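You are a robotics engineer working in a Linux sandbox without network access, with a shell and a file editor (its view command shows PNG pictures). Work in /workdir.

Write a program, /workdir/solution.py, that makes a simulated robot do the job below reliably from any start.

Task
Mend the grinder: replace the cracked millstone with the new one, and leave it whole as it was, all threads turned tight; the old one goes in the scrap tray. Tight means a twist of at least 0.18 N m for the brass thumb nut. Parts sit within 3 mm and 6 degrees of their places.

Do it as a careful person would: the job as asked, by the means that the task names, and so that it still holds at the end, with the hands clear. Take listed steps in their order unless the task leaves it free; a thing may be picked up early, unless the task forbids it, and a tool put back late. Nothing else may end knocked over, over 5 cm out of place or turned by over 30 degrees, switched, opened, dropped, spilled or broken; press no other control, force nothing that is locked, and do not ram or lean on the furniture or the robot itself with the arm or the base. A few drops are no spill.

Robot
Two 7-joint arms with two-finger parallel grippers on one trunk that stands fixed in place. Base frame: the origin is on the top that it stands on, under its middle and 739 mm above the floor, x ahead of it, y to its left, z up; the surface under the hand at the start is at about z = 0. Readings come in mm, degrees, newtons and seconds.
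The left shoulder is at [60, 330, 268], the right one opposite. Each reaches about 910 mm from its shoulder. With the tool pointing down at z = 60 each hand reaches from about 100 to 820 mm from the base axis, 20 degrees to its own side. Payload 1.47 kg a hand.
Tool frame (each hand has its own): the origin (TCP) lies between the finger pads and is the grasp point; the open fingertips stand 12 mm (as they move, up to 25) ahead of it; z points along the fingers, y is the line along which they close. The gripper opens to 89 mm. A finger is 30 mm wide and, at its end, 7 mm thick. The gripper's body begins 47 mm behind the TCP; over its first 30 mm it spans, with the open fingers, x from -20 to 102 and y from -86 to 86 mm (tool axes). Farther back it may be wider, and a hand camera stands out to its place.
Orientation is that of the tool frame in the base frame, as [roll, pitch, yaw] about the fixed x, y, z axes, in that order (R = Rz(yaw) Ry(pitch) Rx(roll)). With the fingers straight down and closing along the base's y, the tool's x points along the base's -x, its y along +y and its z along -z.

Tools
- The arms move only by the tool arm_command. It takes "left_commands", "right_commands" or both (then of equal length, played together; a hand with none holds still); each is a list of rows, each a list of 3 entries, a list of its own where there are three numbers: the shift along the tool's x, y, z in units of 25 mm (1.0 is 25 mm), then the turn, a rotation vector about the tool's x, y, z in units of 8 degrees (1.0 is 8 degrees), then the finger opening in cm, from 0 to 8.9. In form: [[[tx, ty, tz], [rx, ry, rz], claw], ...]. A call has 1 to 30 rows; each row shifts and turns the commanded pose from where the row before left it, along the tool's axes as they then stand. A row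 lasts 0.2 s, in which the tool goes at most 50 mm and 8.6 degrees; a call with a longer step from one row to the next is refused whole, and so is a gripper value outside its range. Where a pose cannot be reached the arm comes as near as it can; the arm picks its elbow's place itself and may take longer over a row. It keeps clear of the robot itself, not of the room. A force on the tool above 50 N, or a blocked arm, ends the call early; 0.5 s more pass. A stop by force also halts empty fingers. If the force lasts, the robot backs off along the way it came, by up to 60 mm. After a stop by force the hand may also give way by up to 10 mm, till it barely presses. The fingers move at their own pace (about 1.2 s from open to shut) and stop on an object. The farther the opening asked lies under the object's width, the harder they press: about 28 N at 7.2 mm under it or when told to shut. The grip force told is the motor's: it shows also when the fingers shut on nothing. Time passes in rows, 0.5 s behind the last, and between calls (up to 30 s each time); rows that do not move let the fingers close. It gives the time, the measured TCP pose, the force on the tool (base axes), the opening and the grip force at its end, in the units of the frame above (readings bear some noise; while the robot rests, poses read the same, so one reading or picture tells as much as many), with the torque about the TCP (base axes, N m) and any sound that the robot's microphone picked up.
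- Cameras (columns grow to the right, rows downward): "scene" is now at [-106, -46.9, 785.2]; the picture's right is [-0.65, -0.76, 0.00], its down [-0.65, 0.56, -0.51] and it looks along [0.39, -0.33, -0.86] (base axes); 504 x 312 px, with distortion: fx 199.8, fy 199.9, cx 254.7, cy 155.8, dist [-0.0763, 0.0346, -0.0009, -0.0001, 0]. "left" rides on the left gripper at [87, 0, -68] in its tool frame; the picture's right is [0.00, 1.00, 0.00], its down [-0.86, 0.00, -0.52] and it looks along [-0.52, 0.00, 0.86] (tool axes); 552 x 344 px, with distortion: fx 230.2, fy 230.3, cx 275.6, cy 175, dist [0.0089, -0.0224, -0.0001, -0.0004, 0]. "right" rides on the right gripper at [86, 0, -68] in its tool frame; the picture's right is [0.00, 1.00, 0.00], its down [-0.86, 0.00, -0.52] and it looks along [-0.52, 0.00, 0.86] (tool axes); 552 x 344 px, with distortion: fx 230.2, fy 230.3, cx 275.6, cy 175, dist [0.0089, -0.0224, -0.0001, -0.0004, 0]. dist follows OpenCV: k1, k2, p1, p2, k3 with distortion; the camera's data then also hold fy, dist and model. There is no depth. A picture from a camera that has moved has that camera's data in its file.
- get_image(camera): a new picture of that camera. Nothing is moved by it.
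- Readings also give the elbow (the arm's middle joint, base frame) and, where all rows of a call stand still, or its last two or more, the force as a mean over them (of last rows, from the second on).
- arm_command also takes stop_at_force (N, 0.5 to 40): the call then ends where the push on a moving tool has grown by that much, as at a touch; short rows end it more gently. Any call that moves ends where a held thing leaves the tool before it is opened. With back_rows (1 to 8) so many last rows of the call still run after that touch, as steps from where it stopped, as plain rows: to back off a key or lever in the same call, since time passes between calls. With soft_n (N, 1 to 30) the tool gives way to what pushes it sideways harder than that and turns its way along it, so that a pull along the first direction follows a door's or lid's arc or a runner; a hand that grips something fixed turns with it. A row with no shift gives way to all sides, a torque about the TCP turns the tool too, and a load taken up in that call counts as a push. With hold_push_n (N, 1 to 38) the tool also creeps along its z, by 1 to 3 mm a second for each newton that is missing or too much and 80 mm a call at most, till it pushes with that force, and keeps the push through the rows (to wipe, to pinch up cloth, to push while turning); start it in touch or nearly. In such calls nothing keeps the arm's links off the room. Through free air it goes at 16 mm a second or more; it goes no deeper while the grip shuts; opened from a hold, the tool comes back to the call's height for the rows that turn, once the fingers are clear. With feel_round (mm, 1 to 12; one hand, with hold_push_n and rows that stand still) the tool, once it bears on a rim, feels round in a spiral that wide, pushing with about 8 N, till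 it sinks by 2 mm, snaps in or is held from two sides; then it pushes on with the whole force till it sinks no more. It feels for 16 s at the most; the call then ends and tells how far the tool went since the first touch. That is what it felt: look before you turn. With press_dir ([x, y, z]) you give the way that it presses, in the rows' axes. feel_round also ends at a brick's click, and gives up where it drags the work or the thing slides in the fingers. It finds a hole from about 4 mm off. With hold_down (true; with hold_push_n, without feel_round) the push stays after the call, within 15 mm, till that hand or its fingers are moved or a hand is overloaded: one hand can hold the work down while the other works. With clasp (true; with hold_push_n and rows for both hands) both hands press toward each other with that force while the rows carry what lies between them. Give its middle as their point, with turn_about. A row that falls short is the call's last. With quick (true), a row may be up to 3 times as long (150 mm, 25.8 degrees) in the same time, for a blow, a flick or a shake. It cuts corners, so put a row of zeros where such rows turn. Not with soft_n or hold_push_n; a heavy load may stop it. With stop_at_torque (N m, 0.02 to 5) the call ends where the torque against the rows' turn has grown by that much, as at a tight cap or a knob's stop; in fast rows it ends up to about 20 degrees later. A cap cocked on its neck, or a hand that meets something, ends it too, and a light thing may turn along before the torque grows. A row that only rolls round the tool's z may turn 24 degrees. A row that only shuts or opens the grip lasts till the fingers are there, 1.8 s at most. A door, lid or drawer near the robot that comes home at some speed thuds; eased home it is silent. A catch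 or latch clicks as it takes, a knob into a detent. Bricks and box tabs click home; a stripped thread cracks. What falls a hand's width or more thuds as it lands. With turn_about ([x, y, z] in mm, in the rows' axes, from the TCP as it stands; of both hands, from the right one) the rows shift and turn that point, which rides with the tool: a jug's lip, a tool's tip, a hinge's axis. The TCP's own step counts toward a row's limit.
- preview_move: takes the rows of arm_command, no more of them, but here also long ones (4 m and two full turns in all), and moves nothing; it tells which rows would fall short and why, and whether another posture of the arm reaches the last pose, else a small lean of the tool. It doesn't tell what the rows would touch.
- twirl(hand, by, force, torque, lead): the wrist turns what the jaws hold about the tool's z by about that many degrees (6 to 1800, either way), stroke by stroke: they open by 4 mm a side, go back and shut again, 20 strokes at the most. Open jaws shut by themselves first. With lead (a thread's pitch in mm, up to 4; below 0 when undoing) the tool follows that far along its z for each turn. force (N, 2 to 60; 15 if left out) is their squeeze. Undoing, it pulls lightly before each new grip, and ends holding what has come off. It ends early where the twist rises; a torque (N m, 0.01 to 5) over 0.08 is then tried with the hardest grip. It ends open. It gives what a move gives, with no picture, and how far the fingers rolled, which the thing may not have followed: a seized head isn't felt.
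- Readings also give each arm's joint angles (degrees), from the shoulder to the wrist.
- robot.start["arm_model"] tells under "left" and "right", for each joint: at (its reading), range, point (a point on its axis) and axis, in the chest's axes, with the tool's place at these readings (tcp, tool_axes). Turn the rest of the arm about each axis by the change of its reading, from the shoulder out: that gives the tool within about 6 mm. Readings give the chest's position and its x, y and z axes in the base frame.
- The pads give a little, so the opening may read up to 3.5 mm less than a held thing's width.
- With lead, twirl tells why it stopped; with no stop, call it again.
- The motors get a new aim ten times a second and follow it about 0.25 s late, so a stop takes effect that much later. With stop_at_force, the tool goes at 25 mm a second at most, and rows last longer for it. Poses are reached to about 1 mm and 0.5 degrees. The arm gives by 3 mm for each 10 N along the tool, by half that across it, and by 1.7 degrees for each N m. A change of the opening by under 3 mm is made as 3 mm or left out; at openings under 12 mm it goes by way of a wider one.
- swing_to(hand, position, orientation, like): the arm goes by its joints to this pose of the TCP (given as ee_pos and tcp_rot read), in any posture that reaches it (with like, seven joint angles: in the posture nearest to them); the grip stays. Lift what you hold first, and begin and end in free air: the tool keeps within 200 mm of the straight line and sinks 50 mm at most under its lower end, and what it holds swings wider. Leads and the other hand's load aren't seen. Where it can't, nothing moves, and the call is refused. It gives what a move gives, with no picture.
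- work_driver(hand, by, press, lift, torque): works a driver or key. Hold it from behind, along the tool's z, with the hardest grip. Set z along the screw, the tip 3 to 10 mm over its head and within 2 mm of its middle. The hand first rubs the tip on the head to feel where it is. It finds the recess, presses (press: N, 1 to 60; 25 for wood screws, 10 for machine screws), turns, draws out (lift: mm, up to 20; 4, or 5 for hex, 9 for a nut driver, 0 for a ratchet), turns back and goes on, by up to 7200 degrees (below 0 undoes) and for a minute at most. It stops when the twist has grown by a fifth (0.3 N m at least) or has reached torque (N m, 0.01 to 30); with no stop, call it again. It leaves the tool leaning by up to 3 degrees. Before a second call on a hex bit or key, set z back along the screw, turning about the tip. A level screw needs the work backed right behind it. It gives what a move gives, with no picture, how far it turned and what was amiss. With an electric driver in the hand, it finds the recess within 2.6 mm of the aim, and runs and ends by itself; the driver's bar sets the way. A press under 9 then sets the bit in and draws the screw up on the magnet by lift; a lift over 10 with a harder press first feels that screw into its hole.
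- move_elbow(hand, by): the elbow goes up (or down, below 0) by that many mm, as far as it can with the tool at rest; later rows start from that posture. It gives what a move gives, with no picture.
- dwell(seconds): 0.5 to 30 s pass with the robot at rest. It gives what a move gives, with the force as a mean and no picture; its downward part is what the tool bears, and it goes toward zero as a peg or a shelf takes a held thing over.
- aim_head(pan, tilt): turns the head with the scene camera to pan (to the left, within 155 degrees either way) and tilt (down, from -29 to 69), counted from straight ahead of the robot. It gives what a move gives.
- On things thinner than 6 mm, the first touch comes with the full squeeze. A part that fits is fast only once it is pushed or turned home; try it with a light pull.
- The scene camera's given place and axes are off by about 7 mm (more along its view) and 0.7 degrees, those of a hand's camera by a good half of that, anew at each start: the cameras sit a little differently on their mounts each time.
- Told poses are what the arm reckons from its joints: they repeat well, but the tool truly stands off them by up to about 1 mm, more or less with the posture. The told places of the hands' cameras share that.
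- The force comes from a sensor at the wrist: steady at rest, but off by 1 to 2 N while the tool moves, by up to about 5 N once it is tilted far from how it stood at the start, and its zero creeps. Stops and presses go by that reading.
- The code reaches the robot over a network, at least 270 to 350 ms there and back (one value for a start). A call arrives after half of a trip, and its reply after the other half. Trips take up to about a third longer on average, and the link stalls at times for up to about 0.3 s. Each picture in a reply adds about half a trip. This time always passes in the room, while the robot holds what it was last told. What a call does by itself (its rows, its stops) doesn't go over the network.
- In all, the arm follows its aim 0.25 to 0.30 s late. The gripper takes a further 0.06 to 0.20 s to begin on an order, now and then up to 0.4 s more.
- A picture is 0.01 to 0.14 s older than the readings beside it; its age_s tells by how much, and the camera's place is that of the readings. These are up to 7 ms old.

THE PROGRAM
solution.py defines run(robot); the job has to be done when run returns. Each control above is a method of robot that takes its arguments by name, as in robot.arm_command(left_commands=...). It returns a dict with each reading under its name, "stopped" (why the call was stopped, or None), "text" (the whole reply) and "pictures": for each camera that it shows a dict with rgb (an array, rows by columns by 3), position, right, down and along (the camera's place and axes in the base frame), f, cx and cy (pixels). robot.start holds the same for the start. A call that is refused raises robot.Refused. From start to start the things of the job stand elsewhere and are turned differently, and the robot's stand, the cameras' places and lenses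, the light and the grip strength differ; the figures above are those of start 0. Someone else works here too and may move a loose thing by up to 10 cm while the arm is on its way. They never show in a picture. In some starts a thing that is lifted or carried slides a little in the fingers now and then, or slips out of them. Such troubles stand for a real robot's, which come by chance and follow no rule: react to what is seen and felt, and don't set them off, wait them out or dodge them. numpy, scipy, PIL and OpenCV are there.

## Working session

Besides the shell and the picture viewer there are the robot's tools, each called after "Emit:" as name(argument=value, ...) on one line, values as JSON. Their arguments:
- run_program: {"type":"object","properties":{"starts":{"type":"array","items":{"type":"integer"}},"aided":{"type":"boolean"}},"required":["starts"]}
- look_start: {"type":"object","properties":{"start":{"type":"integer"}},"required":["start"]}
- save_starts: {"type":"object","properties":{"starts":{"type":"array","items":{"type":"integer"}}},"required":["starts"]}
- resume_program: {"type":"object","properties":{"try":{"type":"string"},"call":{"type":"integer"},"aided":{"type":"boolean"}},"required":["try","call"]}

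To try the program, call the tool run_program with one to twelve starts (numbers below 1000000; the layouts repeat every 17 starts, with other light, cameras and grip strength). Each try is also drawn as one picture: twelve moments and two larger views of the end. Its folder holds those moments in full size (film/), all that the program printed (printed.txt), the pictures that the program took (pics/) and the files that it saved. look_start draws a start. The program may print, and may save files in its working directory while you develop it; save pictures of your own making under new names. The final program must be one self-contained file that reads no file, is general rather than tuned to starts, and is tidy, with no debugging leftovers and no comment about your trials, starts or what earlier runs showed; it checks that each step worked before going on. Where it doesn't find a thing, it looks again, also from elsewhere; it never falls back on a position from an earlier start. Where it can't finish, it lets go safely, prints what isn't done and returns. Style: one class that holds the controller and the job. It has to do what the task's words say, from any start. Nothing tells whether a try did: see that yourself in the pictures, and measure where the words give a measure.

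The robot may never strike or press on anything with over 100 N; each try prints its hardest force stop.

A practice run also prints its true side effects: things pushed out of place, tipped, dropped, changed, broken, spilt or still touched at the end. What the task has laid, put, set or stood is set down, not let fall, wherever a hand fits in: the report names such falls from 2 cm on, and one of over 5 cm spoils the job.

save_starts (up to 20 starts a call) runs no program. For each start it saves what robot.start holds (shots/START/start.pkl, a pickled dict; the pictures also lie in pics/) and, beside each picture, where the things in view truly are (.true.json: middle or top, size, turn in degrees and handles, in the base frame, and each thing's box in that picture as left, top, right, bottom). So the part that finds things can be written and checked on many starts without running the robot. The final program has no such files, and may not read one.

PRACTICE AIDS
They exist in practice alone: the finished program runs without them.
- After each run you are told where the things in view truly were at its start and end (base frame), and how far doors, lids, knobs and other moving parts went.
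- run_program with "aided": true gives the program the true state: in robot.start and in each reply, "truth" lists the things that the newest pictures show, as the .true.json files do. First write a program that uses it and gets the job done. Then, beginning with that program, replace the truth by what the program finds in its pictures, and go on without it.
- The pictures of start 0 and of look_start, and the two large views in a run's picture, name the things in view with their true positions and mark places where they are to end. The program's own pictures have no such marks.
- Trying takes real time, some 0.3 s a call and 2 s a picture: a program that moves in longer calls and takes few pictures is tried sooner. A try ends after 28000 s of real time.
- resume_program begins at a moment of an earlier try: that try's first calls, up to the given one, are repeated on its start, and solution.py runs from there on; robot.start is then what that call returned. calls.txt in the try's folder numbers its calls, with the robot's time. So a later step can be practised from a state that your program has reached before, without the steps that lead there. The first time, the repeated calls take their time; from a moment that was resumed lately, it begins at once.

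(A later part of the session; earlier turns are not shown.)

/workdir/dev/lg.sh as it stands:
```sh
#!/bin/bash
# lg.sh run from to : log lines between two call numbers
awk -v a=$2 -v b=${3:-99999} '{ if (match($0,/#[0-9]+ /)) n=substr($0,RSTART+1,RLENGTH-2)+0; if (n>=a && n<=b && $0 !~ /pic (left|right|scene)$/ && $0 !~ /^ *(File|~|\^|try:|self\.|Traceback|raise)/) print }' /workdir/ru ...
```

```bash
cd /workdir && sed -n 1,370p src/b_job.py
```

```text
# ---------------------------------------------------------------------- the controller

class GrinderJob:
    """Controller and job.

    LookupError means that a step went amiss and can be tried again, RuntimeError that the job can't go on.
    """

    def __init__(self, robot):
        self.robot = robot
        self.state = dict(robot.start)
        self.arms = {hand: read_arm(self.state, hand) for hand in HANDS}
        self.claw = {hand: self.opening(hand) for hand in HANDS}
        self.mounts = {hand: (HAND_CAMERA, 0.0) for hand in HANDS}  # the camera's pose on the hand, and how sure it is
        self.offsets = {hand: [] for hand in HANDS}  # between the tool's place as its camera and its reading tell it
        self.table_colour = {}
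        self.rests = {}
        self.room = None
        self.busy = self.worker = HANDS[0]
        self.station_yaw = None
        self.stack = ["base", *STRIPPING[::-1]]
        self.proud = 0.0  # how far the top of the stack stands above its seat
        self.places = {}
        self.held = None
        self.strayed = set()  # things that have to be looked for
        self.unsure = set()  # parts that may have toppled
        self.spoilt = []  # stances that didn't work
        self.inspected = self.scrapped = self.tight = False

    # ------------------------------------------------------------------ readings and plain moves

    def offset(self, hand):
        return np.median(self.offsets[hand] or [np.zeros(3)], 0)

    def tool(self, hand):
        return (self.state[f"{hand}_ee_pos"] + self.offset(hand),
                Rotation.from_euler("xyz", self.state[f"{hand}_tcp_rot"], degrees=True).as_matrix())

    def stance(self, hand):
        position, axes = self.tool(hand)
        return np.r_[position, heading(axes[:, 1]) + 90, np.degrees(np.arctan2(-axes[2, 0], -axes[2, 2]))]

    def joints(self, hand):
        return np.array(self.state[f"{hand}_joint angles"])

    def opening(self, hand):
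        return self.state[f"{hand}_opening"]

    def down(self, hand):
        """The way down, in the tool's axes."""
        return (-self.tool(hand)[1][2]).tolist()

    def load_pose(self):
        return compose(self.tool(self.held.hand), self.held.pose)

    def stray(self, name, trouble="isn't where it was"):
        """Note that a thing has to be looked for, and break off the step."""
        self.strayed.add(name)
        self.spoilt.append(self.stance(self.busy))
        if name in TILTS:
            self.unsure.add(name)
            if name in self.stack:
                self.stack.remove(name)
                self.places[name], self.proud = self.places["base"], 0.0
        raise LookupError(f"the {name} {trouble}")

    def call(self, control, **arguments):
        """Use a control and keep its readings. Gives why it stopped, if it did."""
        try:
            self.state.update(getattr(self.robot, control)(**arguments))
        except self.robot.Refused as refusal:
            return f"refused ({refusal})"
        stop, held = self.state["stopped"], self.held
        if held and ("left the tool" in (stop or "") or self.opening(held.hand) < GRIPS[held.name][0] - 7):
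            origin, axes = self.load_pose()
            self.places[held.name] = upright(origin * [1, 1, 0], heading(axes[:, 0]))
            self.held, self.claw[held.hand] = None, wide(held.name)
            self.stray(held.name, "slipped out of the fingers")
        return stop

    def rows(self, hand, steps, **options):
        """Play steps in the tool's axes, one to a row."""
        self.busy = hand
        commands = [[(step[:3] / 25).tolist(), (step[3:] / 8).tolist(), self.claw[hand] / 10]
                    for step in np.array(steps, float)]
        return self.call("arm_command", **{f"{hand}_commands": commands}, **options)

    def follow(self, hand, stances, **options):
        """Pass through the stances, a row for each; more where the step is too long for one."""
        path = [self.stance(hand)]
        for stance in stances:
            change = np.r_[stance[:3] - path[-1][:3], wrap(stance[3:] - path[-1][3:])]
            count = int(max(np.linalg.norm(change[:3]) / 44, np.hypot(*change[3:]) / 7)) + 1
            path += list(path[-1] + change * np.arange(1, count + 1)[:, None] / count)
        for part in np.array_split(path[1:], (len(path) - 2) // 30 + 1):
            poses = [self.tool(hand), *zip(part[:, :3], attitudes(part))]
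            steps = [step_between(before, after) for before, after in zip(poses, poses[1:])]
            stop = self.rows(hand, steps, **options)
            if stop:
                return stop
            if (np.abs(step_between(self.tool(hand), poses[-1])) > [4, 4, 4, 1.7, 1.7, 1.7]).any():
                return "the arm fell short"
        return None

    def line(self, hand, stance, step=20.0, **options):
        """Go straight to the stance."""
        start = self.stance(hand)
        change = stance - start
        change[3] = wrap(change[3])
        count = int(max(np.linalg.norm(change[:3]) / step, np.hypot(*change[3:]) / 6)) + 1
        return self.follow(hand, start + change * np.arange(1, count + 1)[:, None] / count, **options)

    def rise(self, hand, z):
        """Go straight up to the height, minding a snag."""
        stance = self.stance(hand)
        if z > stance[2] + 2 and self.line(hand, stance + lifted(z - stance[2]), 5, stop_at_force=12):
            raise LookupError(f"the {hand} hand was held back on its way up")

    def sink(self, hand, stance, ledges=(), force=4.0):
        """Go across and down to the stance till a touch; slowly where the TCP nears a ledge's height."""
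        heights = [self.stance(hand)[2]]
        while heights[-1] > stance[2]:
            below = [ledge + 2.5 for ledge in ledges if ledge - 2 < heights[-1]]
            heights.append(max(min(heights[-1] - 0.6, max(below + [heights[-1] - 5])), stance[2]))
        return self.follow(hand, [np.r_[stance[:2], z, stance[3:]] for z in heights], stop_at_force=force)

    def reach_down(self, hand, stance):
        if self.sink(hand, stance):
            self.spoil(stance, f"the {hand} hand touched something on its way down")

    def spoil(self, stance, trouble):
        """Note that the stance is to be shunned, and break off the step."""
        self.spoilt.append(stance)
        raise LookupError(trouble)

    def shunned(self, stances):
        """How often each stance, or one much like it, hasn't worked."""
        return sum((apart(stances, spoilt) < 15) * (np.abs(wrap(stances - spoilt)[:, 3:]).max(1) < 18)
                   for spoilt in self.spoilt)

    def swing(self, hand, stance):
        """Go through free air to the stance by the joints, which also undoes a twisted posture."""
        self.busy = hand
        return self.call("swing_to", hand=hand, position=stance[:3].tolist(),
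                         orientation=Rotation.from_matrix(attitudes(stance)).as_euler("xyz", degrees=True).tolist(),
                         like=natural_postures(self.arms[hand], stance[None, None])[0][0, 0].tolist())

    def set_claw(self, hand, opening):
        self.claw[hand] = min(opening, 89)
        self.rows(hand, np.zeros((1, 6)))

    def roll(self, hand, angle, **options):
        """Turn the tool about its own axis; above zero is clockwise for a tool that points down."""
        count = int(abs(angle) / 20) + 1
        return self.rows(hand, [(0, 0, 0, 0, 0, angle / count)] * count, **options)

    # ------------------------------------------------------------------ the room and ways through it

    def map_room(self, views):
        """Find the table, the wall behind it and what stands on it: space is free where the table shows behind it."""
        cells = GRID_ORIGIN + GRID_STEP * np.moveaxis(np.indices(GRID_SIZE), 0, -1)
        ground, free = cells[:, :, 0] * [1, 1, 0], np.zeros(GRID_SIZE, bool)
        for view in views:
            table = cv2.morphologyEx((view.tints["table"] > 0.5).astype(np.uint8), cv2.MORPH_OPEN, np.ones((4, 4)))
            for name, pose in self.places.items():
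                points = placed(pose, hull(self.shape(name)))
                if ((points - view.eye[0]) @ view.eye[1][:, 2]).min() > 50:
                    patch = cv2.convexHull(project(view, np.vstack([points, points * [1, 1, 0]])).astype(np.int32))
                    cv2.fillConvexPoly(table, patch, 1)
                    cv2.polylines(table, [patch], True, 1, 9)
            free |= sample(table, project(view, cells)) > 0
        labels, _ = ndimage.label(ndimage.binary_opening(free[..., 0], np.ones((3, 3))))
        near = labels[np.linalg.norm(ground, axis=-1) < 450]
        if not near.any():
            raise RuntimeError("the table isn't in sight")
        top = labels == np.bincount(near[near > 0]).argmax()
        middle, size, angle = cv2.minAreaRect(ground[top][:, :2].astype(np.float32))
        middle, outward = np.r_[middle, 0], bearing(angle + 90 * (size[0] > size[1]))
        length = middle + np.linspace(-0.45, 0.45, 40)[:, None] * max(size) * np.cross(UP, outward)
        shades = [np.nanmedian([sample(view.tints["bright"], project(view, length + side * outward), np.nan)
                                for view in views]) for side in np.array([1, -1]) * (min(size) / 2 + 20)]
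        if shades[1] < shades[0]:
            outward = -outward
        inset = np.min([size[k] / 2 - np.abs((ground - middle) @ bearing(angle + 90 * k)) for k in (0, 1)], 0)
        inside = np.all([inset > 25] + [apart(ground, arm.foot) > 125 for arm in self.arms.values()], 0)
        filled = np.logical_and.accumulate(~free, -1) & inside[..., None]
        self.room = SimpleNamespace(
            wall=(outward, outward @ middle + min(size) / 2), table=ground[inset > -10], ground=ground,
            margin=ndimage.distance_transform_edt(top) * GRID_STEP,
            gaps=ndimage.distance_transform_edt(~filled) * GRID_STEP - GRID_STEP / 2)

    def shape(self, name):
        return stacked(self.stack) if name == "base" else SHAPES[name]

    def floor_at(self, point):
        """The height of what a part would rest on at the point."""
        for name, height in (("tray", TRAY_FLOOR), ("base", PLINTH)):
            if name in self.places and within(SHAPES[name], placed(invert(self.places[name]), np.r_[point[:2], 8])):
                return height
        return 0

    def neighbours(self, name, reach):
        """The other parts that lie on the table within reach of the named one."""
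        points = placed(self.places[name], hull(SHAPES[name]))
        return [other for other in BUILDING if other != name and other in self.places
                and gap_to(SHAPES[other], self.places[other], points).min() < reach]

    def gaps(self, hand, points, skip=()):
        """The distance of the points from all that the hand's arm must keep clear of, save the things in skip."""
        flat, other = points.reshape(-1, 3), HANDS[hand == HANDS[0]]
        outward, distance = self.room.wall
        over_grid = np.maximum(flat[:, 2] - GRID_ORIGIN[2] - GRID_STEP * GRID_SIZE[2], 0)
        gaps = np.minimum(distance - flat @ outward, np.hypot(self.room.gaps[cells_of(flat)], over_grid))
        rest = self.rests[other]
        centres, radii = arm_balls(self.arms[other], rest.joints)
        head = np.outer(np.linspace(0.1, 1, 14), self.robot.start["pictures"]["scene"]["position"])
        centres = np.vstack([centres, placed((rest.stance[:3], attitudes(rest.stance)), IDLE_HAND[:, :3]), head])
        gaps = np.minimum(gaps, (cdist(flat, centres) - np.r_[radii + 20, IDLE_HAND[:, 3], [45] * len(head)]).min(1))
        things = [(self.shape(name), pose) for name, pose in self.places.items() if name not in skip]
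        if "base" in self.places and "base" not in skip:
            origin, axes = self.places["base"]
            things += [(GRINDER_BULK, (origin, axes)), (SPOUT, (origin, axes @ turn(-90 * UP)))]
        for shape, pose in [*things, (ARM_FOOT, upright(self.arms[other].foot))]:
            extent = hull(shape)
            near = (apart(flat, pose[0]) < extent[:, 0].max() + 110) & (flat[:, 2] < extent[:, 2].max() + 110)
            gaps[near] = np.minimum(gaps[near], gap_to(shape, pose, flat[near]))
        return gaps.reshape(points.shape[:-1])

    def load_points(self):
        """Points all round the held part, in the tool's axes."""
        return placed(self.held.pose, hull(SHAPES[self.held.name]))

    def hand_clearance(self, hand, stances, opening, skip=(), laden=False):
        """The room left around the hand at each stance; if laden, around its load too."""
        balls, arm = hand_balls(opening), self.arms[hand]
        if laden:
            balls = np.vstack([balls, np.pad(self.load_points(), ((0, 0), (0, 1)))])
        centres = balls[:, :3] @ np.swapaxes(attitudes(stances), -1, -2) + stances[..., None, :3]
        gaps = np.min([self.gaps(hand, centres, skip), gap_to(ARM_FOOT, upright(arm.foot), centres),
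                       np.linalg.norm(centres - arm.points[1], axis=-1) - 75], 0)
        return (gaps - balls[:, 3]).min(-1)

    def arm_clearance(self, hand, joints, reached):
        """The room left around the arm, and within its joints' travel; far below zero where it doesn't reach."""
        centres, radii = arm_balls(self.arms[hand], joints)
        room = (self.gaps(hand, centres[..., 3:, :]) - radii[3:]).min(-1) - 10
        return np.where(reached, np.minimum(room, ease(self.arms[hand], joints)), -1000)

    def rate(self, hand, stances, opening, skip=(), laden=False, heights=(HOVER, 0)):
        """The least room that hand and arm have as they come down over each stance through these heights."""
        paths = stances[:, None] + lifted(heights)
        return np.minimum(self.hand_clearance(hand, paths, opening, skip, laden),
                          self.arm_clearance(hand, *natural_postures(self.arms[hand], paths))).min(-1)

    def way(self, hand, goal):
        """The stances on a roomy and short way round the arm's foot to the goal; None if no way is free."""
        arm, laden = self.arms[hand], bool(self.held) and self.held.hand == hand
        ways = routes(*to_polar(arm, np.array([self.stance(hand), goal])))
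        rows = legs(ways, *((28, 6) if laden else (44, 6.5)))
        best, least = None, np.inf
        for batch in np.array_split(rows.sum(1).argsort(), len(ways) // 16):
            if rows[batch[0]].sum() > least - 3:
                break
            paths = from_polar(arm, along(ways[batch], rows[batch].max(0)))
            room = np.minimum(self.hand_clearance(hand, paths, max(self.opening(hand), self.claw[hand]), (), laden),
                              self.arm_clearance(hand, *postures(arm, self.joints(hand), paths)))
            ends = [room[:, [k]] + 0.2 * np.linalg.norm((paths - paths[:, [k]])[..., :3], axis=-1) for k in (0, -1)]
            cost = rows[batch].sum(1) + 1.5 * (np.minimum(np.min(ends, 0), 28) - room).max(1)
            tightest, given = room.min(1), room[:, [0, -1]].min(1)
            cost += np.maximum(15 - room[:, -1], 0) + 10 * np.maximum(np.minimum(given - 1, 4) - tightest, 0)
            cost[(tightest < np.minimum(given - 8, 4)) | (room[:, -1] < -8)] = np.inf
            if cost.min() < least:
                best, least = batch[cost.argmin()], cost.min()
        return None if best is None else from_polar(arm, along(ways[best], rows[best]))

    def untwist(self, hand):
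        """Bring an arm that has got into a twisted posture up into free air, and swing it to its place of rest."""
        distance, azimuth, z, yaw, lean = to_polar(self.arms[hand], self.stance(hand))
        corners = np.array([(distance, azimuth, max(z, 260), yaw, lean), (300, azimuth, FREE_AIR + 60, yaw, lean)])
        self.follow(hand, from_polar(self.arms[hand], corners))
        if self.stance(hand)[2] > FREE_AIR:
            self.swing(hand, self.rests[hand].stance)

    def cross(self, hand, goal):
        path = self.way(hand, goal)
        if path is None and ease(self.arms[hand], self.joints(hand)) < 5:
            self.untwist(hand)
            path = self.way(hand, goal)
        stop = "there is no free way" if path is None else self.follow(hand, path)
        if stop:
            self.spoil(goal, f"the {hand} hand didn't get where it should: {stop}")

    def retire(self, hand):
        if np.linalg.norm((self.stance(hand) - self.rests[hand].stance)[:3]) > 20:
            self.cross(hand, self.rests[hand].stance)

    def travel(self, hand, goal):
        """Go to the stance, with the other hand out of the way, and raise an elbow that has sunk aside."""
        self.retire(HANDS[hand == HANDS[0]])
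        self.cross(hand, goal)
        natural = natural_postures(self.arms[hand], goal[None, None])[0][0, 0]
        elbows = arm_frames(self.arms[hand], np.array([natural, self.joints(hand)]))[2][:, 3]
        if elbows[1, 2] < elbows[0, 2] - 6:
            self.call("move_elbow", hand=hand, by=200)

    # ------------------------------------------------------------------ looking

    def look(self, camera):
        """A new picture, with all that is needed to measure in it."""
        picture = self.robot.get_image(camera=camera)["pictures"][camera]
        rgb = picture["rgb"].astype(np.float32)
        if camera not in self.table_colour:
            colours = colour(rgb)
            reddish = (colours[..., 0] > 0.25) & (np.abs(colours[..., 1] - 0.2) < 0.27)
            if reddish.mean() < 0.02:
                raise RuntimeError(f"the {camera} camera doesn't show the table")
            self.table_colour[camera] = np.median(colours[reddish], 0)
        view = SimpleNamespace(
            rgb=rgb, edges=edge_field(rgb), tints=tint_maps(rgb, self.table_colour[camera]), eye=camera_pose(picture),
            f=picture["f"], fy=picture.get("fy", picture["f"]), cx=picture["cx"], cy=picture["cy"],
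            dist=picture.get("dist", [0] * 5), tool=None, opening=None, load=None)
        if camera in HANDS:
            view.tool, view.opening = compose(view.eye, invert(HAND_CAMERA)), self.opening(camera)
            self.offsets[camera].append(view.tool[0] - self.state[f"{camera}_ee_pos"])
            if view.opening > 85 and self.mounts[camera][1] < 0.8:
                self.calibrate(camera, view)
            view.eye = compose(view.tool, self.mounts[camera][0])
            if self.held and self.held.hand == camera:
                view.load = SHAPES[self.held.name], compose(view.tool, self.held.pose)
        return view

    def calibrate(self, hand, view):
        """Find where the camera truly sits on the hand, from how it shows the open fingers."""
        shape, pose, frame = finger_shape(view.opening), view.tool, view.tool[1]
        view = without(view, "opening")
        for steps in (lattice((14, 2), (8, 0.5), (14, 2)), lattice((2, 0.5), (1, 0.25), (2, 0.5))):
            pose = shifted(pose, frame, search(view, shape, pose, frame, steps)[0])
        pose, support = fit(view, shape, pose, frame, (20, 20, 20, 0, 0, 0))
        if support > max(self.mounts[hand][1], 0.6):
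            self.mounts[hand] = compose(invert(pose), view.eye), support

    def recognise(self, name, view, pose, reach):
        """The pose near the given one that suits the thing best, in any way that it may lie, and its score."""
        guesses, yaw = [pose], heading(pose[1][:, 0])
        if name == "base":
            guesses = [upright(pose[0], yaw + 90 * k) for k in range(4)]
            if "crank" not in self.stack:
                guesses = [max(guesses, key=lambda guess: guess[1][:, 0] @ self.places["base"][1][:, 0])]
        elif name in self.unsure:
            ground = placed(pose, middle_of(name))
            ground[2] = self.floor_at(ground)
            guesses = [resting(name, ground, yaw + spin, tilt) for tilt in TILTS[name]
                       for spin in (range(0, 360, 12) if tilt % 180 and name != "crank" else [0])]
        found = [match(view, self.shape(name), guess, reach, 12 * (name in PERIODS)) for guess in guesses]
        return max(found, key=lambda result: result[1] + 0.06 * (tilt_of(result[0]) < 1))

    def exposure(self, name, view, pose):
        """How much of a part at this pose the view would show: none if something else stands in the line of sight."""
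        sight = np.linspace(placed(pose, middle_of(name)), view.eye[0], 80)
        clear = self.gaps(self.busy, sight, ["tray", *self.strayed]).min() > 3
        return clear * visible(view, placed(pose, hull(SHAPES[name]))).mean() ** 3

    def find(self, name, views):
        """Look for a thing all over the table. Tells whether the views show it, and notes where."""
        origins = (self.room.table[:, None] + [(0, 0, 0), (5, 5, 0), (0, 5, 0), (5, 0, 0)]).reshape(-1, 3)
        others = [(GRINDER_BULK if other == "base" else SHAPES[other], pose) for other, pose in self.places.items()
                  if other not in (name, "tray", *self.strayed)]
        for shape, pose in others + [(ARM_FOOT, upright(arm.foot)) for arm in self.arms.values()]:
```

```bash
cd /workdir && sed -n 371,720p src/b_job.py
```

```text
            origins = origins[gap_to(shape, pose, origins + 10 * UP) > 0]
        yaws, tints = np.arange(0, PERIODS.get(name, 15), 15), 2 if name in self.unsure else None
        scores = np.prod([[likeness(view, name, origins, turn(yaw * UP))[:tints] for view in views] for yaw in yaws], 2)
        total, found = (scores.max(1) + scores.mean(1)) / 2, []
        for _ in range(6):
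            k, i = np.unravel_index(total.argmax(), total.shape)
            view = views[scores[k, :, i].argmax()]
            pose, score = self.recognise(name, view, upright(origins[i], yaws[k]), 24 if name in self.unsure else 14)
            if name in self.unsure:
                score *= self.exposure(name, view, pose)
            found.append((pose, score * np.sqrt(total[k, i] * np.prod(likeness(view, name, *pose)[1:]))))
            total[:, apart(origins, origins[i]) < 45] = 0
        pose, score = max(found, key=lambda result: result[1])
        if score < (0.25 if name == "base" else 0.4):
            return False
        self.places[name] = pose
        self.strayed.discard(name)
        return True

    def outlooks(self, name):
        """Stances from which to look for a thing: down on its last place from two sides, then from afar."""
        hands = sorted(HANDS, key=lambda hand: hand != self.busy)
        for hand in hands if name in self.places else ():
            yaws = np.arange(0, 360, 20)
            stances = stances_at(self.places[name][0] * [1, 1, 0] + 270 * UP - 20 * bearing(yaws), yaws, -19)
            room = np.minimum(self.rate(hand, stances, 89, heights=(0,)), 30)
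            room -= 0.02 * np.abs(wrap(yaws - self.stance(hand)[3])) + 8 * self.shunned(stances)
            for _ in range(2):
                if room.max() > 10:
                    yield hand, stances[room.argmax()]
                room[np.abs(wrap(yaws - yaws[room.argmax()])) < 70] = 0
        for outward, hand in product((-50, -15, 20, -85, 55, 90), hands):
            yield hand, overlook(self.arms[hand], outward * np.sign(self.arms[hand].foot[1]))

    def seek(self, name):
        """Look for a thing from one side after another, till it is found."""
        for hand, stance in self.outlooks(name):
            self.claw[hand] = 89
            with suppress(LookupError):
                self.travel(hand, stance)
                if self.find(name, [self.look(hand)]):
                    return
        raise RuntimeError(f"the {name} is nowhere to be seen")

    def locate(self, name, view, reach):
        """Measure how a thing lies on the table, near where it should be."""
        pose, score = self.recognise(name, view, self.places[name], reach)
        slack = (min(reach, 3), min(reach, 3), 1, 0, 0, 3 * (name in PERIODS or 1 < tilt_of(pose) < 179))
        found, support = fit(view, SHAPES[name], pose, LEVEL, slack)
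        if support < 0.4 or score + support < 0.92:
            self.stray(name)
        if name in self.unsure and name in MARKS and wrong_way_round(view, name, found, self.places[name]):
            pose, _ = match(view, SHAPES[name], compose(pose, (2 * middle_of(name), turn([0, 180, 0]))), 6)
            found, _ = fit(view, SHAPES[name], pose, LEVEL, slack)
        self.places[name] = np.r_[found[0][:2], pose[0][2]], found[1]
        return self.places[name]

    def locate_base(self, view, height):
        """Measure where the grinder's axis is at this height. It is never taken for granted, as it yields to a push."""
        origin, axes = self.places["base"]
        pose = np.r_[origin[:2], height], axes
        step, score = search(view, stacked(self.stack, None, -height), pose, LEVEL, lattice((16, 1), (16, 1)),
                             (0.004, 0.004, 0, 0, 0, 0))
        if score < 0.35:
            self.stray("base")
        (origin, axes), _ = fit(view, stacked(self.stack, ["base"], -height), shifted(pose, LEVEL, step), LEVEL,
                                (3, 3, 1.5, 0.3, 0.3, 1))
        self.places["base"] = upright(origin - height * UP, heading(axes[:, 0]))

    def locate_top(self, view):
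        """Measure how the topmost part sits on the grinder.

        One that has fallen may hang anywhere on the spindle. Else the nut's height is best known from its turns.
        """
        name, (origin, axes) = self.stack[-1], self.places["base"]
        shape, frame = stacked(self.stack, [name], -SEATS[name]), axes
        pose = origin + (SEATS[name] + self.proud) * UP, axes @ turn([0, CRANK_SAG * (name == "crank"), 0])
        spin = (12, 1.5) if name == "crank" else None
        steps = lattice((2, 1), (2, 1), (2, 1), None, None, spin)
        if name in self.unsure:
            shape, reach = SHAPES[name], (SPINDLE_TOP - SEATS[name]) / 2
            steps = lattice((3, 1.5), (3, 1.5), (reach + 1, 1), None, None, spin) + np.eye(6)[2] * (reach - self.proud)
        step, score = search(view, shape, pose, frame, steps, (0.01, 0.01, 0.0003, 0, 0, 0.002))
        slack = (1.5, 1.5, 1, 0, 0.5, 3) if name == "crank" else (1.5, 1.5, 1, 0, 0, 0)
        pose, support = fit(view, shape, shifted(pose, frame, step * [0, 0, 1, 1, 1, 1]), frame, slack,
                            step * [1, 1, 0, 0, 0, 0])
        if score < 0.4 or support < 0.35:
            self.stray(name, "isn't in its seat")
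        proud = pose[0][2] - origin[2] - SEATS[name]
        if name != "nut" or name in self.unsure:
            self.proud = proud if proud > 3 else 0.0
        self.unsure.discard(name)
        return np.r_[pose[0][:2], origin[2] + SEATS[name] + self.proud], pose[1]

    def locate_load(self, view):
        """Measure how the held part lies in the fingers: it can slide along the pads and pivot between them."""
        (shape, pose), frame = view.load, turn(self.stance(self.held.hand)[3] * UP)
        view, costs = without(view, "load"), (0.006, 0, 0.004, 0, 0.002, 0)
        slack = np.array([2, 0.5, 0.6, 0, 0.7, 1.5 * (self.held.name == "crank")])
        near, near_score = search(view, shape, pose, frame, lattice((3, 1), (1, 0.5), (2, 1)), costs)
        far, far_score = search(view, shape, pose, frame, lattice((8, 1), None, (12, 1), None, (16, 4)), costs)
        if far_score > near_score + 0.05:
            pose, support = fit(view, shape, shifted(pose, frame, far), frame, slack * [1, 1, 3, 1, 4, 1])
        else:
            pose, support = fit(view, shape, pose, frame, slack, near)
        self.held.seen = support > 0.3
        if self.held.seen:
            self.held.pose = compose(invert(view.tool), pose)

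    # ------------------------------------------------------------------ choosing grips and places

    def choose_station(self):
        """Pick the arm that does the work, and the side from which it reaches in under the spindle's top."""
        origin, axes = self.places["base"]
        offs, choices = np.arange(-150, 151, 15), []
        for hand, arm in self.arms.items():
            azimuth = heading(origin - arm.foot)
            tops = np.vstack([mounting_stances("nut", origin + SEATS["nut"] * UP, azimuth + np.array([0, -90, 90])),
                              mounting_stances("crank", origin + SEATS["crank"] * UP, heading(-axes[:, 0]))])
            sides = mounting_stances(NEW, origin + SEATS[NEW] * UP, azimuth + offs)
            room = np.minimum(self.rate(hand, sides, 89, ["base"], heights=(170, 85, 0)),
                              self.rate(hand, tops, 50, ["base"], heights=(55, 0)).min())
            merit = np.minimum(room, 20) + 0.1 * room - 0.02 * (np.abs(offs) + apart(origin, arm.foot))
            merit += 6 * (hand == self.worker and self.station_yaw is not None)
            choices += [choice for choice in zip(merit, room, [hand] * len(offs), azimuth + offs) if choice[1] > -5]
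        if not choices:
            raise RuntimeError("neither arm has room to work on the grinder")
        *_, self.worker, self.station_yaw = max(choices)

    def best_grip(self, name, pose, options):
        """The best of the stances that the options hold for each hand, to grip the part at the pose."""
        skip = [name] + ["tray"] * (self.floor_at(pose[0]) == TRAY_FLOOR)
        handles = placed(pose, np.array([HANDLES[name], middle_of(name)]))
        grips = [SimpleNamespace(merit=-np.inf, room=-np.inf)]
        for hand, stances in options.items():
            if len(stances):
                off = np.abs(to_polar(self.arms[hand], stances)[:, 3])
                room = np.where(off < 172, self.rate(hand, stances, wide(name), skip), -1000)
                merit = np.minimum(room, 16) + 0.15 * room - 0.02 * off + 0.12 * np.minimum(stances[:, 4], 0)
                merit -= 5 * (hand != self.worker) + 0.3 * apart(stances, handles[:, None]).min(0) + 100 * (room < -3)
                merit -= 12 * self.shunned(stances)
                k = merit.argmax()
                grips.append(SimpleNamespace(hand=hand, stance=stances[k], room=room[k], merit=merit[k]))
        return max(grips, key=lambda grip: grip.merit)

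    def next_grip(self, name, pose):
        """The best grip that gets the part on: one that rights it, or that takes it to the tray or the grinder."""
        stances = handle_stances(name, pose)
        if tilt_of(pose) > 8:
            options = dict.fromkeys(HANDS, stances[[rights(stance, pose) for stance in stances]])
        elif name == OLD:
            there, options = handle_stances(name, upright(self.tray_floor())), {}
            for hand in HANDS:
                leans = there[self.rate(hand, there, wide(name), [name, "tray"]) > 8, 4]
                options[hand] = stances[np.isin(stances[:, 4], leans)]
        else:
            yaws = [heading(-pose[1][:, 0])] if name == "crank" else np.arange(0, 360, 10)
            options = {self.worker: mounting_stances(name, pose[0], yaws)}
        return self.best_grip(name, pose, options)

    def choose_grip(self, name):
        """The grip that gets a part on; where that has no room, any with which it can be taken elsewhere."""
        pose = self.places[name]
        grip = self.next_grip(name, pose)
        if grip.room < 8 or grip.merit < 0:
            other = self.best_grip(name, pose, dict.fromkeys(HANDS, handle_stances(name, pose)))
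            grip = other if other.merit > grip.merit + 3 else grip
        return grip

    def choose_drag(self, name):
        """The best stance in which shut fingers bear on a flat stone, to drag it toward the hand."""
        origin, yaws = self.places[name][0], np.arange(0, 360, 6)
        stances = stances_at(origin + 19 * bearing(yaws) + (STONE_HEIGHT + finger_depth(0, LEAN)) * UP, yaws, LEAN)
        track, drags = np.linspace(0, DRAG, 5)[:, None, None] * bearing(yaws), []
        for hand in HANDS:
            free = self.gaps(hand, origin + track + 9 * UP, [name])
            room = np.min([self.rate(hand, stances + np.pad(shift, ((0, 0), (0, 2))), 0, [name]) for shift in track], 0)
            room[(free.min(0) < np.minimum(free[0], 34) - 1) | (free[-1] < 40)] = -1000
            room[self.room.margin[cells_of(origin + track[-1])[:2]] < 50] = -1000
            merit = room - 12 * self.shunned(stances)
            k = merit.argmax()
            drags.append(SimpleNamespace(hand=hand, stance=stances[k], room=room[k], merit=merit[k]))
        return max(drags, key=lambda drag: drag.merit)

    def tray_floor(self):
        return np.r_[self.places["tray"][0][:2], TRAY_FLOOR]

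    def load_stances(self, points, yaws):
        """The stances with these yaws in which the held part rests on the points."""
        origin, axes = self.held.pose
        stances = stances_at(points, yaws, resting_lean(axes[:, 2]))
        tools = attitudes(stances)
        stances[..., :2] -= (tools @ origin)[..., :2]
        stances[..., 2] -= (tools[..., 2, :] @ np.vstack([self.load_points(), origin]).T).min(-1)
        return stances

    def free_spots(self):
        """Free places for the held part, the best first, each with the stance in which it is set down there."""
        name, hand = self.held.name, self.held.hand
        foot, base = self.arms[hand].foot, self.places["base"][0]
        spots, margin = self.room.ground[::3, ::3].reshape(-1, 3), self.room.margin[::3, ::3].ravel()
        azimuth, free = heading((spots - foot).T), self.gaps(hand, spots + 10 * UP) - GRIPS[name][0] / 2
        cost = 0.06 * apart(spots, base) - 0.3 * np.minimum(free, 80) + 0.3 * np.maximum(120 - margin, 0)
        cost += 0.05 * np.abs(azimuth - heading(base - foot)) + np.maximum(np.abs(azimuth) - 110, 0)
        for other in {NEW, "tray"} & set(self.places):
            cost += 0.3 * np.maximum(190 - apart(spots, self.places[other][0]), 0)
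        usable = np.all([margin > 75, free > 30, apart(spots, foot) < 640, np.hypot(*spots.T[:2]) > 190]
                        + [apart(spots, arm.foot) > 240 for arm in self.arms.values()]
                        + [apart(spots, spoilt) > 80 for spoilt in self.spoilt], 0)
        offs = np.arange(-165, 166, 15)
        swivel = np.abs(offs - to_polar(self.arms[hand], self.stance(hand))[3]) + np.abs(offs) / 2
        order = np.flatnonzero(usable)[cost[usable].argsort()]
        for batch in np.array_split(order, len(order) // 60 + 1) if len(order) else ():
            stances = self.load_stances(spots[batch, None], azimuth[batch, None] + offs)
            room = self.rate(hand, stances.reshape(-1, 5), wide(name), laden=True).reshape(len(batch), -1)
            total = np.where(room > 12, cost[batch, None] + 0.05 * swivel - 0.7 * room, np.inf)
            for k in total.min(1).argsort()[:np.isfinite(total).any(1).sum()]:
                yield spots[batch[k]], stances[k, total[k].argmin()]

    def choose_spot(self):
        """A place and the hand's yaw there, if possible one from which the held part can be taken for its next step."""
        name, pose = self.held.name, self.held.pose
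        handy = ((spot, stance) for spot, stance in islice(self.free_spots(), 200)
                 if self.next_grip(name, settled(compose((stance[:3], attitudes(stance)), pose), 0)).room > 12)
        for spot, stance in chain(islice(handy, 5), islice(self.free_spots(), 0, 200, 40)):
            if self.way(self.held.hand, stance + lifted(HOVER)) is not None:
                return spot, stance[3]
        raise RuntimeError(f"there is no free place for the {name}")

    # ------------------------------------------------------------------ taking and setting down

    def close_on(self, name, hand, pose):
        """Shut the fingers on the part that lies at the pose; they draw it to their middle."""
        self.set_claw(hand, 0)
        if abs(self.opening(hand) - GRIPS[name][0]) > 5:
            self.set_claw(hand, wide(name))
            self.stray(name, "wasn't between the fingers")
        if name != "crank" and tilt_of(pose) < 1:
            pose = upright(pose[0], self.stance(hand)[3])
        origin, axes = compose(invert(self.tool(hand)), pose)
        origin[1] -= min(placed((origin, axes), np.array([HANDLES[name], middle_of(name)]))[:, 1], key=abs)
        self.held = SimpleNamespace(name=name, hand=hand, pose=(origin, axes), seen=True)

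    def let_go(self):
        name, hand, self.held = self.held.name, self.held.hand, None
        self.set_claw(hand, GRIPS[name][0] + 14)

    def drag(self, name, hand, stance):
        """Draw a flat stone out of a tight spot, with the shut fingers pressed on its top."""
        planned, self.claw[hand] = self.places[name], 0
        self.travel(hand, stance + lifted(HOVER))
        stance = carried(name, stance, planned, self.locate(name, self.look(hand), 10))
        touched = self.sink(hand, stance - lifted(5), stance[2] + np.array([3, -1]), 2)
        if not touched:
            self.stray(name)
        if self.stance(hand)[2] > stance[2] + 5:
            self.spoil(stance, f"the {hand} hand touched something on its way down")
        shift = DRAG * bearing(stance[3])
        self.line(hand, self.stance(hand) + np.r_[shift, 0, 0], 5, hold_push_n=4, press_dir=self.down(hand))
        self.places[name] = planned[0] + shift, planned[1]
        self.rise(hand, stance[2] + HOVER)
        self.locate(name, self.look(hand), 24)

    def pick(self, name):
        """Take a part from the table, or first one that crowds it. Looks again on the way: it may have been moved."""
        if self.choose_grip(name).room < 6:
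            name = max([name, *self.neighbours(name, 25)], key=lambda part: self.choose_grip(part).merit)
        planned, grip = self.places[name], self.choose_grip(name)
        if min(grip.room, grip.merit) < 6 and SHAPES[name] is STONE and tilt_of(planned) % 180 < 1:
            drag = self.choose_drag(name)
            if drag.merit > max(grip.merit, 8):
                self.drag(name, drag.hand, drag.stance)
                return
        if grip.room < -3:
            self.stray(name, "lies where no hand has room to take it")
        hand, self.claw[grip.hand] = grip.hand, wide(name)
        self.travel(hand, grip.stance + lifted(HOVER))
        pose = self.locate(name, self.look(hand), 24)
        self.unsure.discard(name)
        if apart(pose[0], planned[0]) > 8 or pose[1][:, 2] @ planned[1][:, 2] < 0.96:
            return
        try:
            self.reach_down(hand, carried(name, grip.stance, planned, pose))
        except LookupError:
            for doubts in (self.strayed, self.unsure):
                doubts.update(self.neighbours(name, 150))
            raise
        pose = self.locate(name, self.look(hand), 1)
        stance = carried(name, grip.stance, planned, pose)
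        if abs((stance - self.stance(hand))[:3] @ bearing(stance[3])) > 1.3:
            self.line(hand, stance, stop_at_force=4)
        self.close_on(name, hand, pose)
        del self.places[name]
        if tilt_of(pose) > 8:
            self.unsure.add(name)
        self.rise(hand, stance[2] + HOVER)

    def set_down(self, point, yaw):
        """Set the held part down on the point by touch, and see that it stays there."""
        name, hand = self.held.name, self.held.hand
        stance = self.load_stances(point, yaw)
        self.travel(hand, stance + lifted(HOVER))
        view = self.look(hand)
        self.locate_load(view)
        around = ring(GRIPS[name][0] / 2 + 8, 0, 24) + point
        around = around[visible(view, around)]
        if point[2] == TRAY_FLOOR:
            if apart(self.locate("tray", view, 40)[0], point) > 15:
                raise LookupError("the tray has been moved")
            point = self.tray_floor()
        elif len(around) > 5 and sample(view.tints["table"], project(view, around)).mean() < 0.6:
            self.spoil(stance, f"the place chosen for the {name} isn't free")
        stance = self.load_stances(point, yaw)
        stance[2] = max(stance[2], point[2] + finger_depth(GRIPS[name][0], stance[4]))
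        self.line(hand, stance + lifted(30), stop_at_force=8)
        touched = self.sink(hand, stance - lifted(12), stance[2] + np.array([1, -3, -7]), 2)
        if not touched or self.stance(hand)[2] > stance[2] + (8 if self.held.seen else 16):
            self.spoil(stance, f"the {name} didn't meet the table where it should")
        self.places[name] = settled(self.load_pose(), point[2])
        if tilt_of(self.places[name]) > 1 or not self.held.seen:
            self.unsure.add(name)
        self.let_go()
        self.rise(hand, stance[2] + HOVER)
        self.locate(name, self.look(hand), 9)

    def park(self):
        self.set_down(*self.choose_spot())

    def scrap(self):
        """Lay the old stone in the tray; where the grip on it can't get in there, stand it aside for another."""
        hand = self.held.hand
        stances = self.load_stances(self.tray_floor(), np.arange(0, 360, 10))
        grip = self.best_grip(OLD, upright(self.tray_floor()), {hand: stances})
        if grip.room < 6 or grip.merit < -5:
            self.park()
            return
        self.set_down(self.tray_floor(), grip.stance[3])
        self.scrapped = apart(self.places[OLD][0], self.tray_floor()) < 20 and tilt_of(self.places[OLD]) < 8

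    # ------------------------------------------------------------------ work on the grinder

    def over_grinder(self, name):
        """The stance that grips the part in its seat, and the one from which the hand goes down to it."""
        origin, axes = self.places["base"]
        yaw = {"nut": heading(origin - self.arms[self.worker].foot), "crank": heading(-axes[:, 0])}
        stance = mounting_stances(name, origin + SEATS[name] * UP, yaw.get(name, self.station_yaw))
        return stance, stance + lifted(max(OVER_SPINDLE - SEATS[name], 50))

    def inspect(self):
        """Take a close look at the grinder, and settle which arm works on it from which side."""
```

```bash
cd /workdir && sed -n 721,1040p src/b_job.py
```

```text
        self.choose_station()
        self.claw[self.worker] = 89
        self.travel(self.worker, self.over_grinder("nut")[1])
        view, shape = self.look(self.worker), stacked(self.stack)
        pose, _ = self.recognise("base", view, self.places["base"], 24)
        step, _ = search(view, shape, pose, LEVEL, lattice(*[None] * 5, (180 if "crank" in self.stack else 10, 1)))
        self.places["base"] = shifted(pose, LEVEL, step)
        self.locate_base(view, SEATS["crank"])
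        self.choose_station()
        self.inspected = True

    def look_at_top(self):
        """Measure the grinder and its topmost part from where the working hand is."""
        view = self.look(self.worker)
        self.locate_base(view, min(SEATS[self.stack[-1]] + self.proud + 10, 205))
        return self.locate_top(view)

    def approach(self):
        """Bring the open fingers to just above the topmost part on the grinder, and measure how it sits."""
        name, hand = self.stack[-1], self.worker
        self.claw[hand] = wide(name)
        stance, hover = self.over_grinder(name)
        self.travel(hand, hover)
        if name in self.unsure:
            self.look_at_top()
        elif hover[2] > stance[2] + self.proud + 60:
            self.locate_base(self.look(hand), SEATS[name] + 40)
        if hover[2] > stance[2] + self.proud + 60:
            self.reach_down(hand, self.over_grinder(name)[0] + lifted(self.proud + 45))
        return self.look_at_top()

    def take_off(self):
        """Lift the topmost part off the spindle."""
        name, hand = self.stack[-1], self.worker
        origin, axes = pose = self.approach()
        level = stance = mounting_stances(name, origin, self.over_grinder(name)[0][3])
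        if name == "crank":
            sag, hub = np.degrees(np.arcsin(-axes[2, 0])), placed(pose, middle_of(name))
            level = np.r_[hub[:2], level[2], heading(-axes[:, 0]), 0]
            stance = np.r_[hub + turn(sag * axes[:, 1]) @ (level[:3] - hub), level[3], -sag]
        self.reach_down(hand, stance)
        if name == "nut":
            self.unscrew(stance)
        else:
            self.close_on(name, hand, pose)
        self.stack.pop()
        self.proud = 0.0
        if name == "crank":
            self.line(hand, level + lifted(2), 1.5)
        self.rise(hand, self.over_grinder(name)[1][2])

    def turn_back(self, stance):
        """Roll the open hand round to the stance."""
        arm = self.arms[self.worker]
        angle = to_polar(arm, self.stance(self.worker))[3] - to_polar(arm, stance)[3]
        if abs(angle) > 12:
            self.roll(self.worker, angle - 5 * np.sign(angle))
        self.line(self.worker, stance)

    def thread_holds(self):
        """Whether the thread keeps the gripped nut from following a light pull."""
        return self.rows(self.worker, [(0, 0, -0.6, 0, 0, 0)] * 10, stop_at_force=4) is not None

    def unscrew(self, stance):
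        """Undo the nut by half turns, till a light pull finds it free. Ends holding it."""
        hand, seated = self.worker, stance - lifted(self.proud)
        if self.proud < 5:
            self.call("twirl", hand=hand, by=-40, force=40, lead=-PITCH)
        for _ in range(20):
            self.claw[hand] = GRIPS["nut"][0] + 12
            self.turn_back(seated + [0, 0, self.proud, -90, 0])
            self.close_on("nut", hand, upright(np.r_[seated[:2], SEATS["nut"] + self.proud]))
            self.roll(hand, -180)
            self.proud = min(self.proud + PITCH / 2, THREAD)
            if not self.thread_holds():
                return
            self.let_go()
        raise LookupError("the nut doesn't come off")

    def screw_down(self):
        """Run the nut down by half turns till it is snug, and tighten it. If it jams or runs idle, take it off."""
        hand = self.worker
        seated = mounting_stances("nut", self.approach()[0] - self.proud * UP, self.over_grinder("nut")[0][3])
        self.reach_down(hand, seated + lifted(self.proud))
        for _ in range(18):
            self.claw[hand] = GRIPS["nut"][0] + 12
            self.turn_back(seated + [0, 0, self.proud, 90, 0])
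            self.close_on("nut", hand, upright(np.r_[seated[:2], SEATS["nut"] + self.proud]))
            snug = self.roll(hand, 180, stop_at_torque=SNUG_TORQUE)
            self.proud = max(self.proud - PITCH * abs(wrap(seated[3] + 90 - self.stance(hand)[3])) / 360, 0)
            self.let_go()
            if snug and self.proud < 2.5:
                self.tighten(seated + lifted(self.proud))
                return
        self.unsure.add("nut")
        self.back_off()
        self.take_off()

    def tighten(self, stance):
        """Turn the snug nut tight, and see that it sits."""
        hand = self.worker
        self.turn_back(stance + [0, 0, 0, 30, 0])
        stop = self.call("twirl", hand=hand, by=180, force=40, torque=TIGHT_TORQUE, lead=PITCH)
        self.set_claw(hand, wide("nut"))
        self.rise(hand, self.over_grinder("nut")[1][2])
        self.look_at_top()
        self.tight = "rose to the torque" in (stop or "")

    def mountable(self):
        """Whether the held part lies in the working hand as the grinder needs it."""
        name, stance = self.held.name, self.load_stances(np.zeros(3), 0)
        ahead, _, above, _, lean = stance - mounting_stances(name, np.zeros(3), 0)
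        axes = attitudes(stance) @ self.held.pose[1]
        return (self.held.hand == self.worker and self.held.seen and axes[2, 2] > 0.99 and -3 < above < 9
                and abs(ahead) < (2.5 if name == "nut" else 8) and abs(lean) < (3 if name == "nut" else 6)
                and (name != "crank" or axes[0, 0] < -0.97))

    def take_aim(self, yaw):
        """Measure the held part and the grinder in one picture. Gives the stance that brings it into its seat."""
        name, view = self.held.name, self.look(self.worker)
        self.locate_load(view)
        if not self.mountable():
            raise LookupError(f"the {name} has shifted in the fingers")
        self.locate_base(view, min([*LEDGES[name], 205]))
        origin, axes = self.places["base"]
        if name == "crank":
            yaw = heading(axes[:, 0]) + self.stance(self.worker)[3] - heading(self.load_pose()[1][:, 0])
        elif name == "hopper":
            origin = self.locate_top(view)[0] - SEATS["cover"] * UP
        return self.load_stances(origin + (SEATS[name] + THREAD * (name == "nut")) * UP, yaw)

    def work_down(self, aim, ledges):
        """Get on with a part that stops short of the aim: by a firmer push, and on the spindle by feeling round."""
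        hand, slender = self.worker, self.held.name not in ("cover", "hopper")
        for _ in range(3):
            here = self.stance(hand)
            if not aim[2] + 3 < here[2] < ledges[0] + (3 if slender else -3):
                return
            self.sink(hand, np.r_[here[:2], aim[2] - 6, aim[3:]], ledges, 5)
            if slender and np.abs(self.stance(hand)[2] - ledges[:-1]).min() < 3:
                self.rows(hand, np.zeros((2, 6)), hold_push_n=4, feel_round=3, press_dir=self.down(hand))

    def feel_in(self, aim):
        """Let the held part down to the aim; where it stays on a ledge, try the likeliest place not yet tried."""
        name, hand = self.held.name, self.worker
        ledges = aim[2] + np.array([*LEDGES[name], SEATS[name]]) - SEATS[name]
        offsets = lattice((3, 0.2), (3, 0.2))[:, :3]
        odds = (1 + np.square(offsets / [1.6, 1, 1]).sum(1)) ** -2.5
        offsets = offsets @ turn(aim[3] * UP).T
        for _ in range(12):
            best = offsets[ndimage.gaussian_filter(odds.reshape(31, 31), 3).argmax()]
            if not self.sink(hand, aim + np.r_[best[:2], -6, 0, 0], ledges, 2):
                break
            self.work_down(aim, ledges)
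            missed = self.stance(hand) - aim
            if missed[2] < 3:
                return
            odds *= 1 - 0.9 * np.exp(-0.5 * apart(offsets, missed) ** 4)
            self.rise(hand, max(self.stance(hand)[2], ledges[0]) + 3.5)
        raise LookupError(f"the {name} doesn't go into its seat")

    def put_on(self):
        """Put the held part into its seat and see that it sits; of the nut, start the thread."""
        name, hand = self.held.name, self.worker
        stance, hover = self.over_grinder(name)
        yaw = stance[3] + 88 * (name == "nut")
        self.travel(hand, self.load_stances(self.places["base"][0] + (SEATS[name] + hover[2] - stance[2]) * UP, yaw))
        aim = self.take_aim(yaw)
        if name in ("cover", "hopper"):
            self.reach_down(hand, aim + lifted(LEDGES[name][0] - SEATS[name] + 38))
            aim = self.take_aim(yaw)
        self.feel_in(aim)
        if name == "nut":
            self.roll(hand, 175, hold_push_n=3)
            if not self.thread_holds():
                raise LookupError("the nut's thread didn't take")
        self.stack.append(name)
        self.proud = (THREAD - PITCH / 2) * (name == "nut")
        self.let_go()
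        self.claw[hand] = wide(name)
        self.rise(hand, self.stance(hand)[2] + 45)
        self.look_at_top()
        self.rise(hand, hover[2])

    # ------------------------------------------------------------------ the job

    def get_ready(self):
        """Raise both hands to where their cameras overlook the table, and find the things of the job."""
        for hand, arm in self.arms.items():
            stance = overlook(arm, to_polar(arm, self.stance(hand))[1])
            self.claw[hand] = 89
            if self.swing(hand, stance) or self.opening(hand) < 85:
                self.line(hand, stance, 40)
            self.rests[hand] = SimpleNamespace(stance=stance, joints=self.joints(hand))
        views = [self.look(camera) for camera in (*HANDS, "scene")]
        self.map_room(views)
        missing = [name for name in ("base", "tray", NEW) if not self.find(name, views)]
        for hand in HANDS:
            self.stand_aside(hand)
        for name in missing:
            self.seek(name)
        self.map_room(views)

    def stand_aside(self, hand):
        """Turn the raised arm outward, as far as there is room, and make that its place of rest."""
        arm, side = self.arms[hand], np.sign(self.arms[hand].foot[1])
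        azimuths = side * np.arange(side * to_polar(arm, self.stance(hand))[1] + 10, 30, 10)
        stances = [overlook(arm, azimuth) for azimuth in azimuths]
        stances = list(takewhile(lambda stance: self.rate(hand, stance[None], 89, heights=(0,)) > 25, stances))
        if stances:
            self.follow(hand, stances)
            self.rests[hand] = SimpleNamespace(stance=self.stance(hand), joints=self.joints(hand))

    def regain(self):
        """Look for a thing that has strayed; on the spindle first, if it was lost over the grinder."""
        name = min(self.strayed)
        if self.held:
            self.park()
            return
        if name in TILTS and apart(self.places[name][0], self.places["base"][0]) < 40:
            self.stack.append(name)
            self.strayed.remove(name)
            del self.places[name]
            with suppress(LookupError):
                self.approach()
            self.back_off()
        if name in self.strayed:
            self.seek(name)
            self.inspected &= name != "base"

    def back_off(self):
        """Go straight up till the hand and its load are clear. A load that sticks on the spindle is left there."""
        hand = self.busy
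        if not self.held:
            self.set_claw(hand, max(self.claw[hand], self.opening(hand) + 14 * (self.claw[hand] == 0)))
        stance = self.stance(hand)
        lowest = self.load_pose()[0][2] if self.held else stance[2] - finger_depth(self.opening(hand), stance[4]) - 4
        at_grinder = "base" in self.places and apart(stance, self.places["base"][0]) < 60
        try:
            self.rise(hand, stance[2] + (OVER_SPINDLE + 12 * (not self.held) if at_grinder else HOVER) - lowest)
        except LookupError:
            if self.held:
                self.abandon_load()
            raise

    def abandon_load(self):
        """Let the held part down till it rests on something, and let go of it."""
        name, hand = self.held.name, self.held.hand
        self.sink(hand, self.stance(hand) - lifted(self.load_pose()[0][2] + 10), force=3)
        self.places[name] = upright(self.load_pose()[0] * [1, 1, 0])
        self.let_go()
        self.stray(name, "had to be left")

    def advance(self):
        """Do the next thing that the state of the job asks for."""
        built = self.stack[1:] == list(BUILDING[:len(self.stack) - 1]) and (not self.proud or "nut" in self.stack)
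        due = OLD if not self.scrapped else BUILDING[min(len(self.stack), len(BUILDING)) - 1]
        if self.strayed:
            self.regain()
        elif self.held:
            if self.held.name == OLD:
                self.scrap()
            elif built and self.held.name == due and self.mountable():
                self.put_on()
            else:
                self.park()
        elif not self.inspected:
            self.inspect()
        elif not built:
            self.take_off()
        elif "nut" in self.stack:
            self.screw_down()
        else:
            self.pick(due)

    def work(self):
        """Advance the job till it is done, backing off after each step that went amiss."""
        self.get_ready()
        tries, trouble = Counter(), "the job doesn't get on"
        while not self.tight:
            stage = tuple(self.stack), self.scrapped
            tries[stage] += 1
            if tries[stage] > 24:
                raise RuntimeError(trouble)
            try:
                self.advance()
            except LookupError as error:
                trouble = str(error)
                with suppress(LookupError):
                    self.back_off()

    def leave(self):
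        """Set down what is still held, and take the hands clear."""
        for step in (self.back_off, self.park, self.abandon_load):
            if self.held:
                with suppress(LookupError, RuntimeError):
                    step()
        if self.room:
            with suppress(LookupError):
                self.back_off()
                self.retire(self.busy)

    def run(self):
        try:
            self.work()
        except RuntimeError as error:
            self.leave()
            left = [f"the {name} isn't on the grinder" for name in BUILDING if name not in self.stack]
            left += ["the cracked millstone isn't in the tray"] * (not self.scrapped)
            left += ["the nut isn't tight"] * (OLD not in self.stack and "nut" in self.stack)
            print(f"Stopped, as {error}. Not done: {'; '.join(left)}.")
        else:
            self.leave()


def run(robot):
    GrinderJob(robot).run()
```

```bash
cd /workdir && cat dev/z17.py && cat dev/lf.sh && ls runs | tail -50 | tr '\n' ' '
```

```text
exec(open('/workdir/dev/rp.py').read().split("if __name__")[0])
D=pickle.load(open('/tmp/nut.pkl','rb')); R=[]
HUB=dict(turned=[(0,[(0,0,11.3),(11.7,0,11.3)])])
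for d in D:
    r=Fake(d['start']); j=GrinderJob(r); s=copy.deepcopy(d['c']['after']); j.state.update(s.pop('state')); vars(j).update(s); r.next=d['pic']; v=j.look(j.worker)
    P=SimpleNamespace(truth=d['c']['truth']); F=turn(j.stance(j.worker)[3]*UP); nut=compose(v.tool,j.held.pose)
    tn=true_pose(P,'nut')[0]; tb=true_pose(P,'base')[0]; en=nut[0]+8*(nut[1][:,2]-UP)-tn
    base=j.places['base']; eb=base[0]-tb
    top=j.locate_top(v); hub=top[0]+top[1]@[0,0,6]; 
    Fc=base[1]
    R.append(np.r_[(en@F),(eb-en)@F,((hub-tb-en)@F)[:2],((hub-tb-en)@Fc)[:2],j.held.pose[0],wrap(heading(Fc[:,0])-j.stance(j.worker)[3])])
    print(d['run'],j.worker[0],R[-1])
R=np.array(R); np.set_printoptions(precision=2); print(R.mean(0)); print(R.std(0))
#!/bin/bash
W=175 /workdir/dev/lg.sh "$@" | sed -E 's/yaw [-0-9.]+ tilt 0.0 //; s/ [0-9.]+s$//; s/ Tz [-0-9.]+//; s/ cmd / /; s/: the force on the tool cha.*/ force/; s/ ty [-0-9.]+ tilt 0 / /; s/.match.: /m/; s/.fit.: /f/'
023_start9 024_start19 024_start23 024_start24 024_start26 024_start27 024_start28 024_start30 024_start32 024_start33 024_start5 025_start5 026_start5 027_start23 028_start1 028_start10 028_start13 028_start2 028_start6 028_start7 029_start0 029_start11 029_start12 029_start14 029_start15 029_start3 029_start4 029_start5 029_start8 029_start9 030_start100 030_start101 030_start102 030_start103 030_start104 030_start105 030_start106 030_start107 030_start108 030_start109 030_start110 030_start111 034_start106 035_start106 036_start106 037_start100 037_start212 037_start229 037_start236 037_start258 
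```

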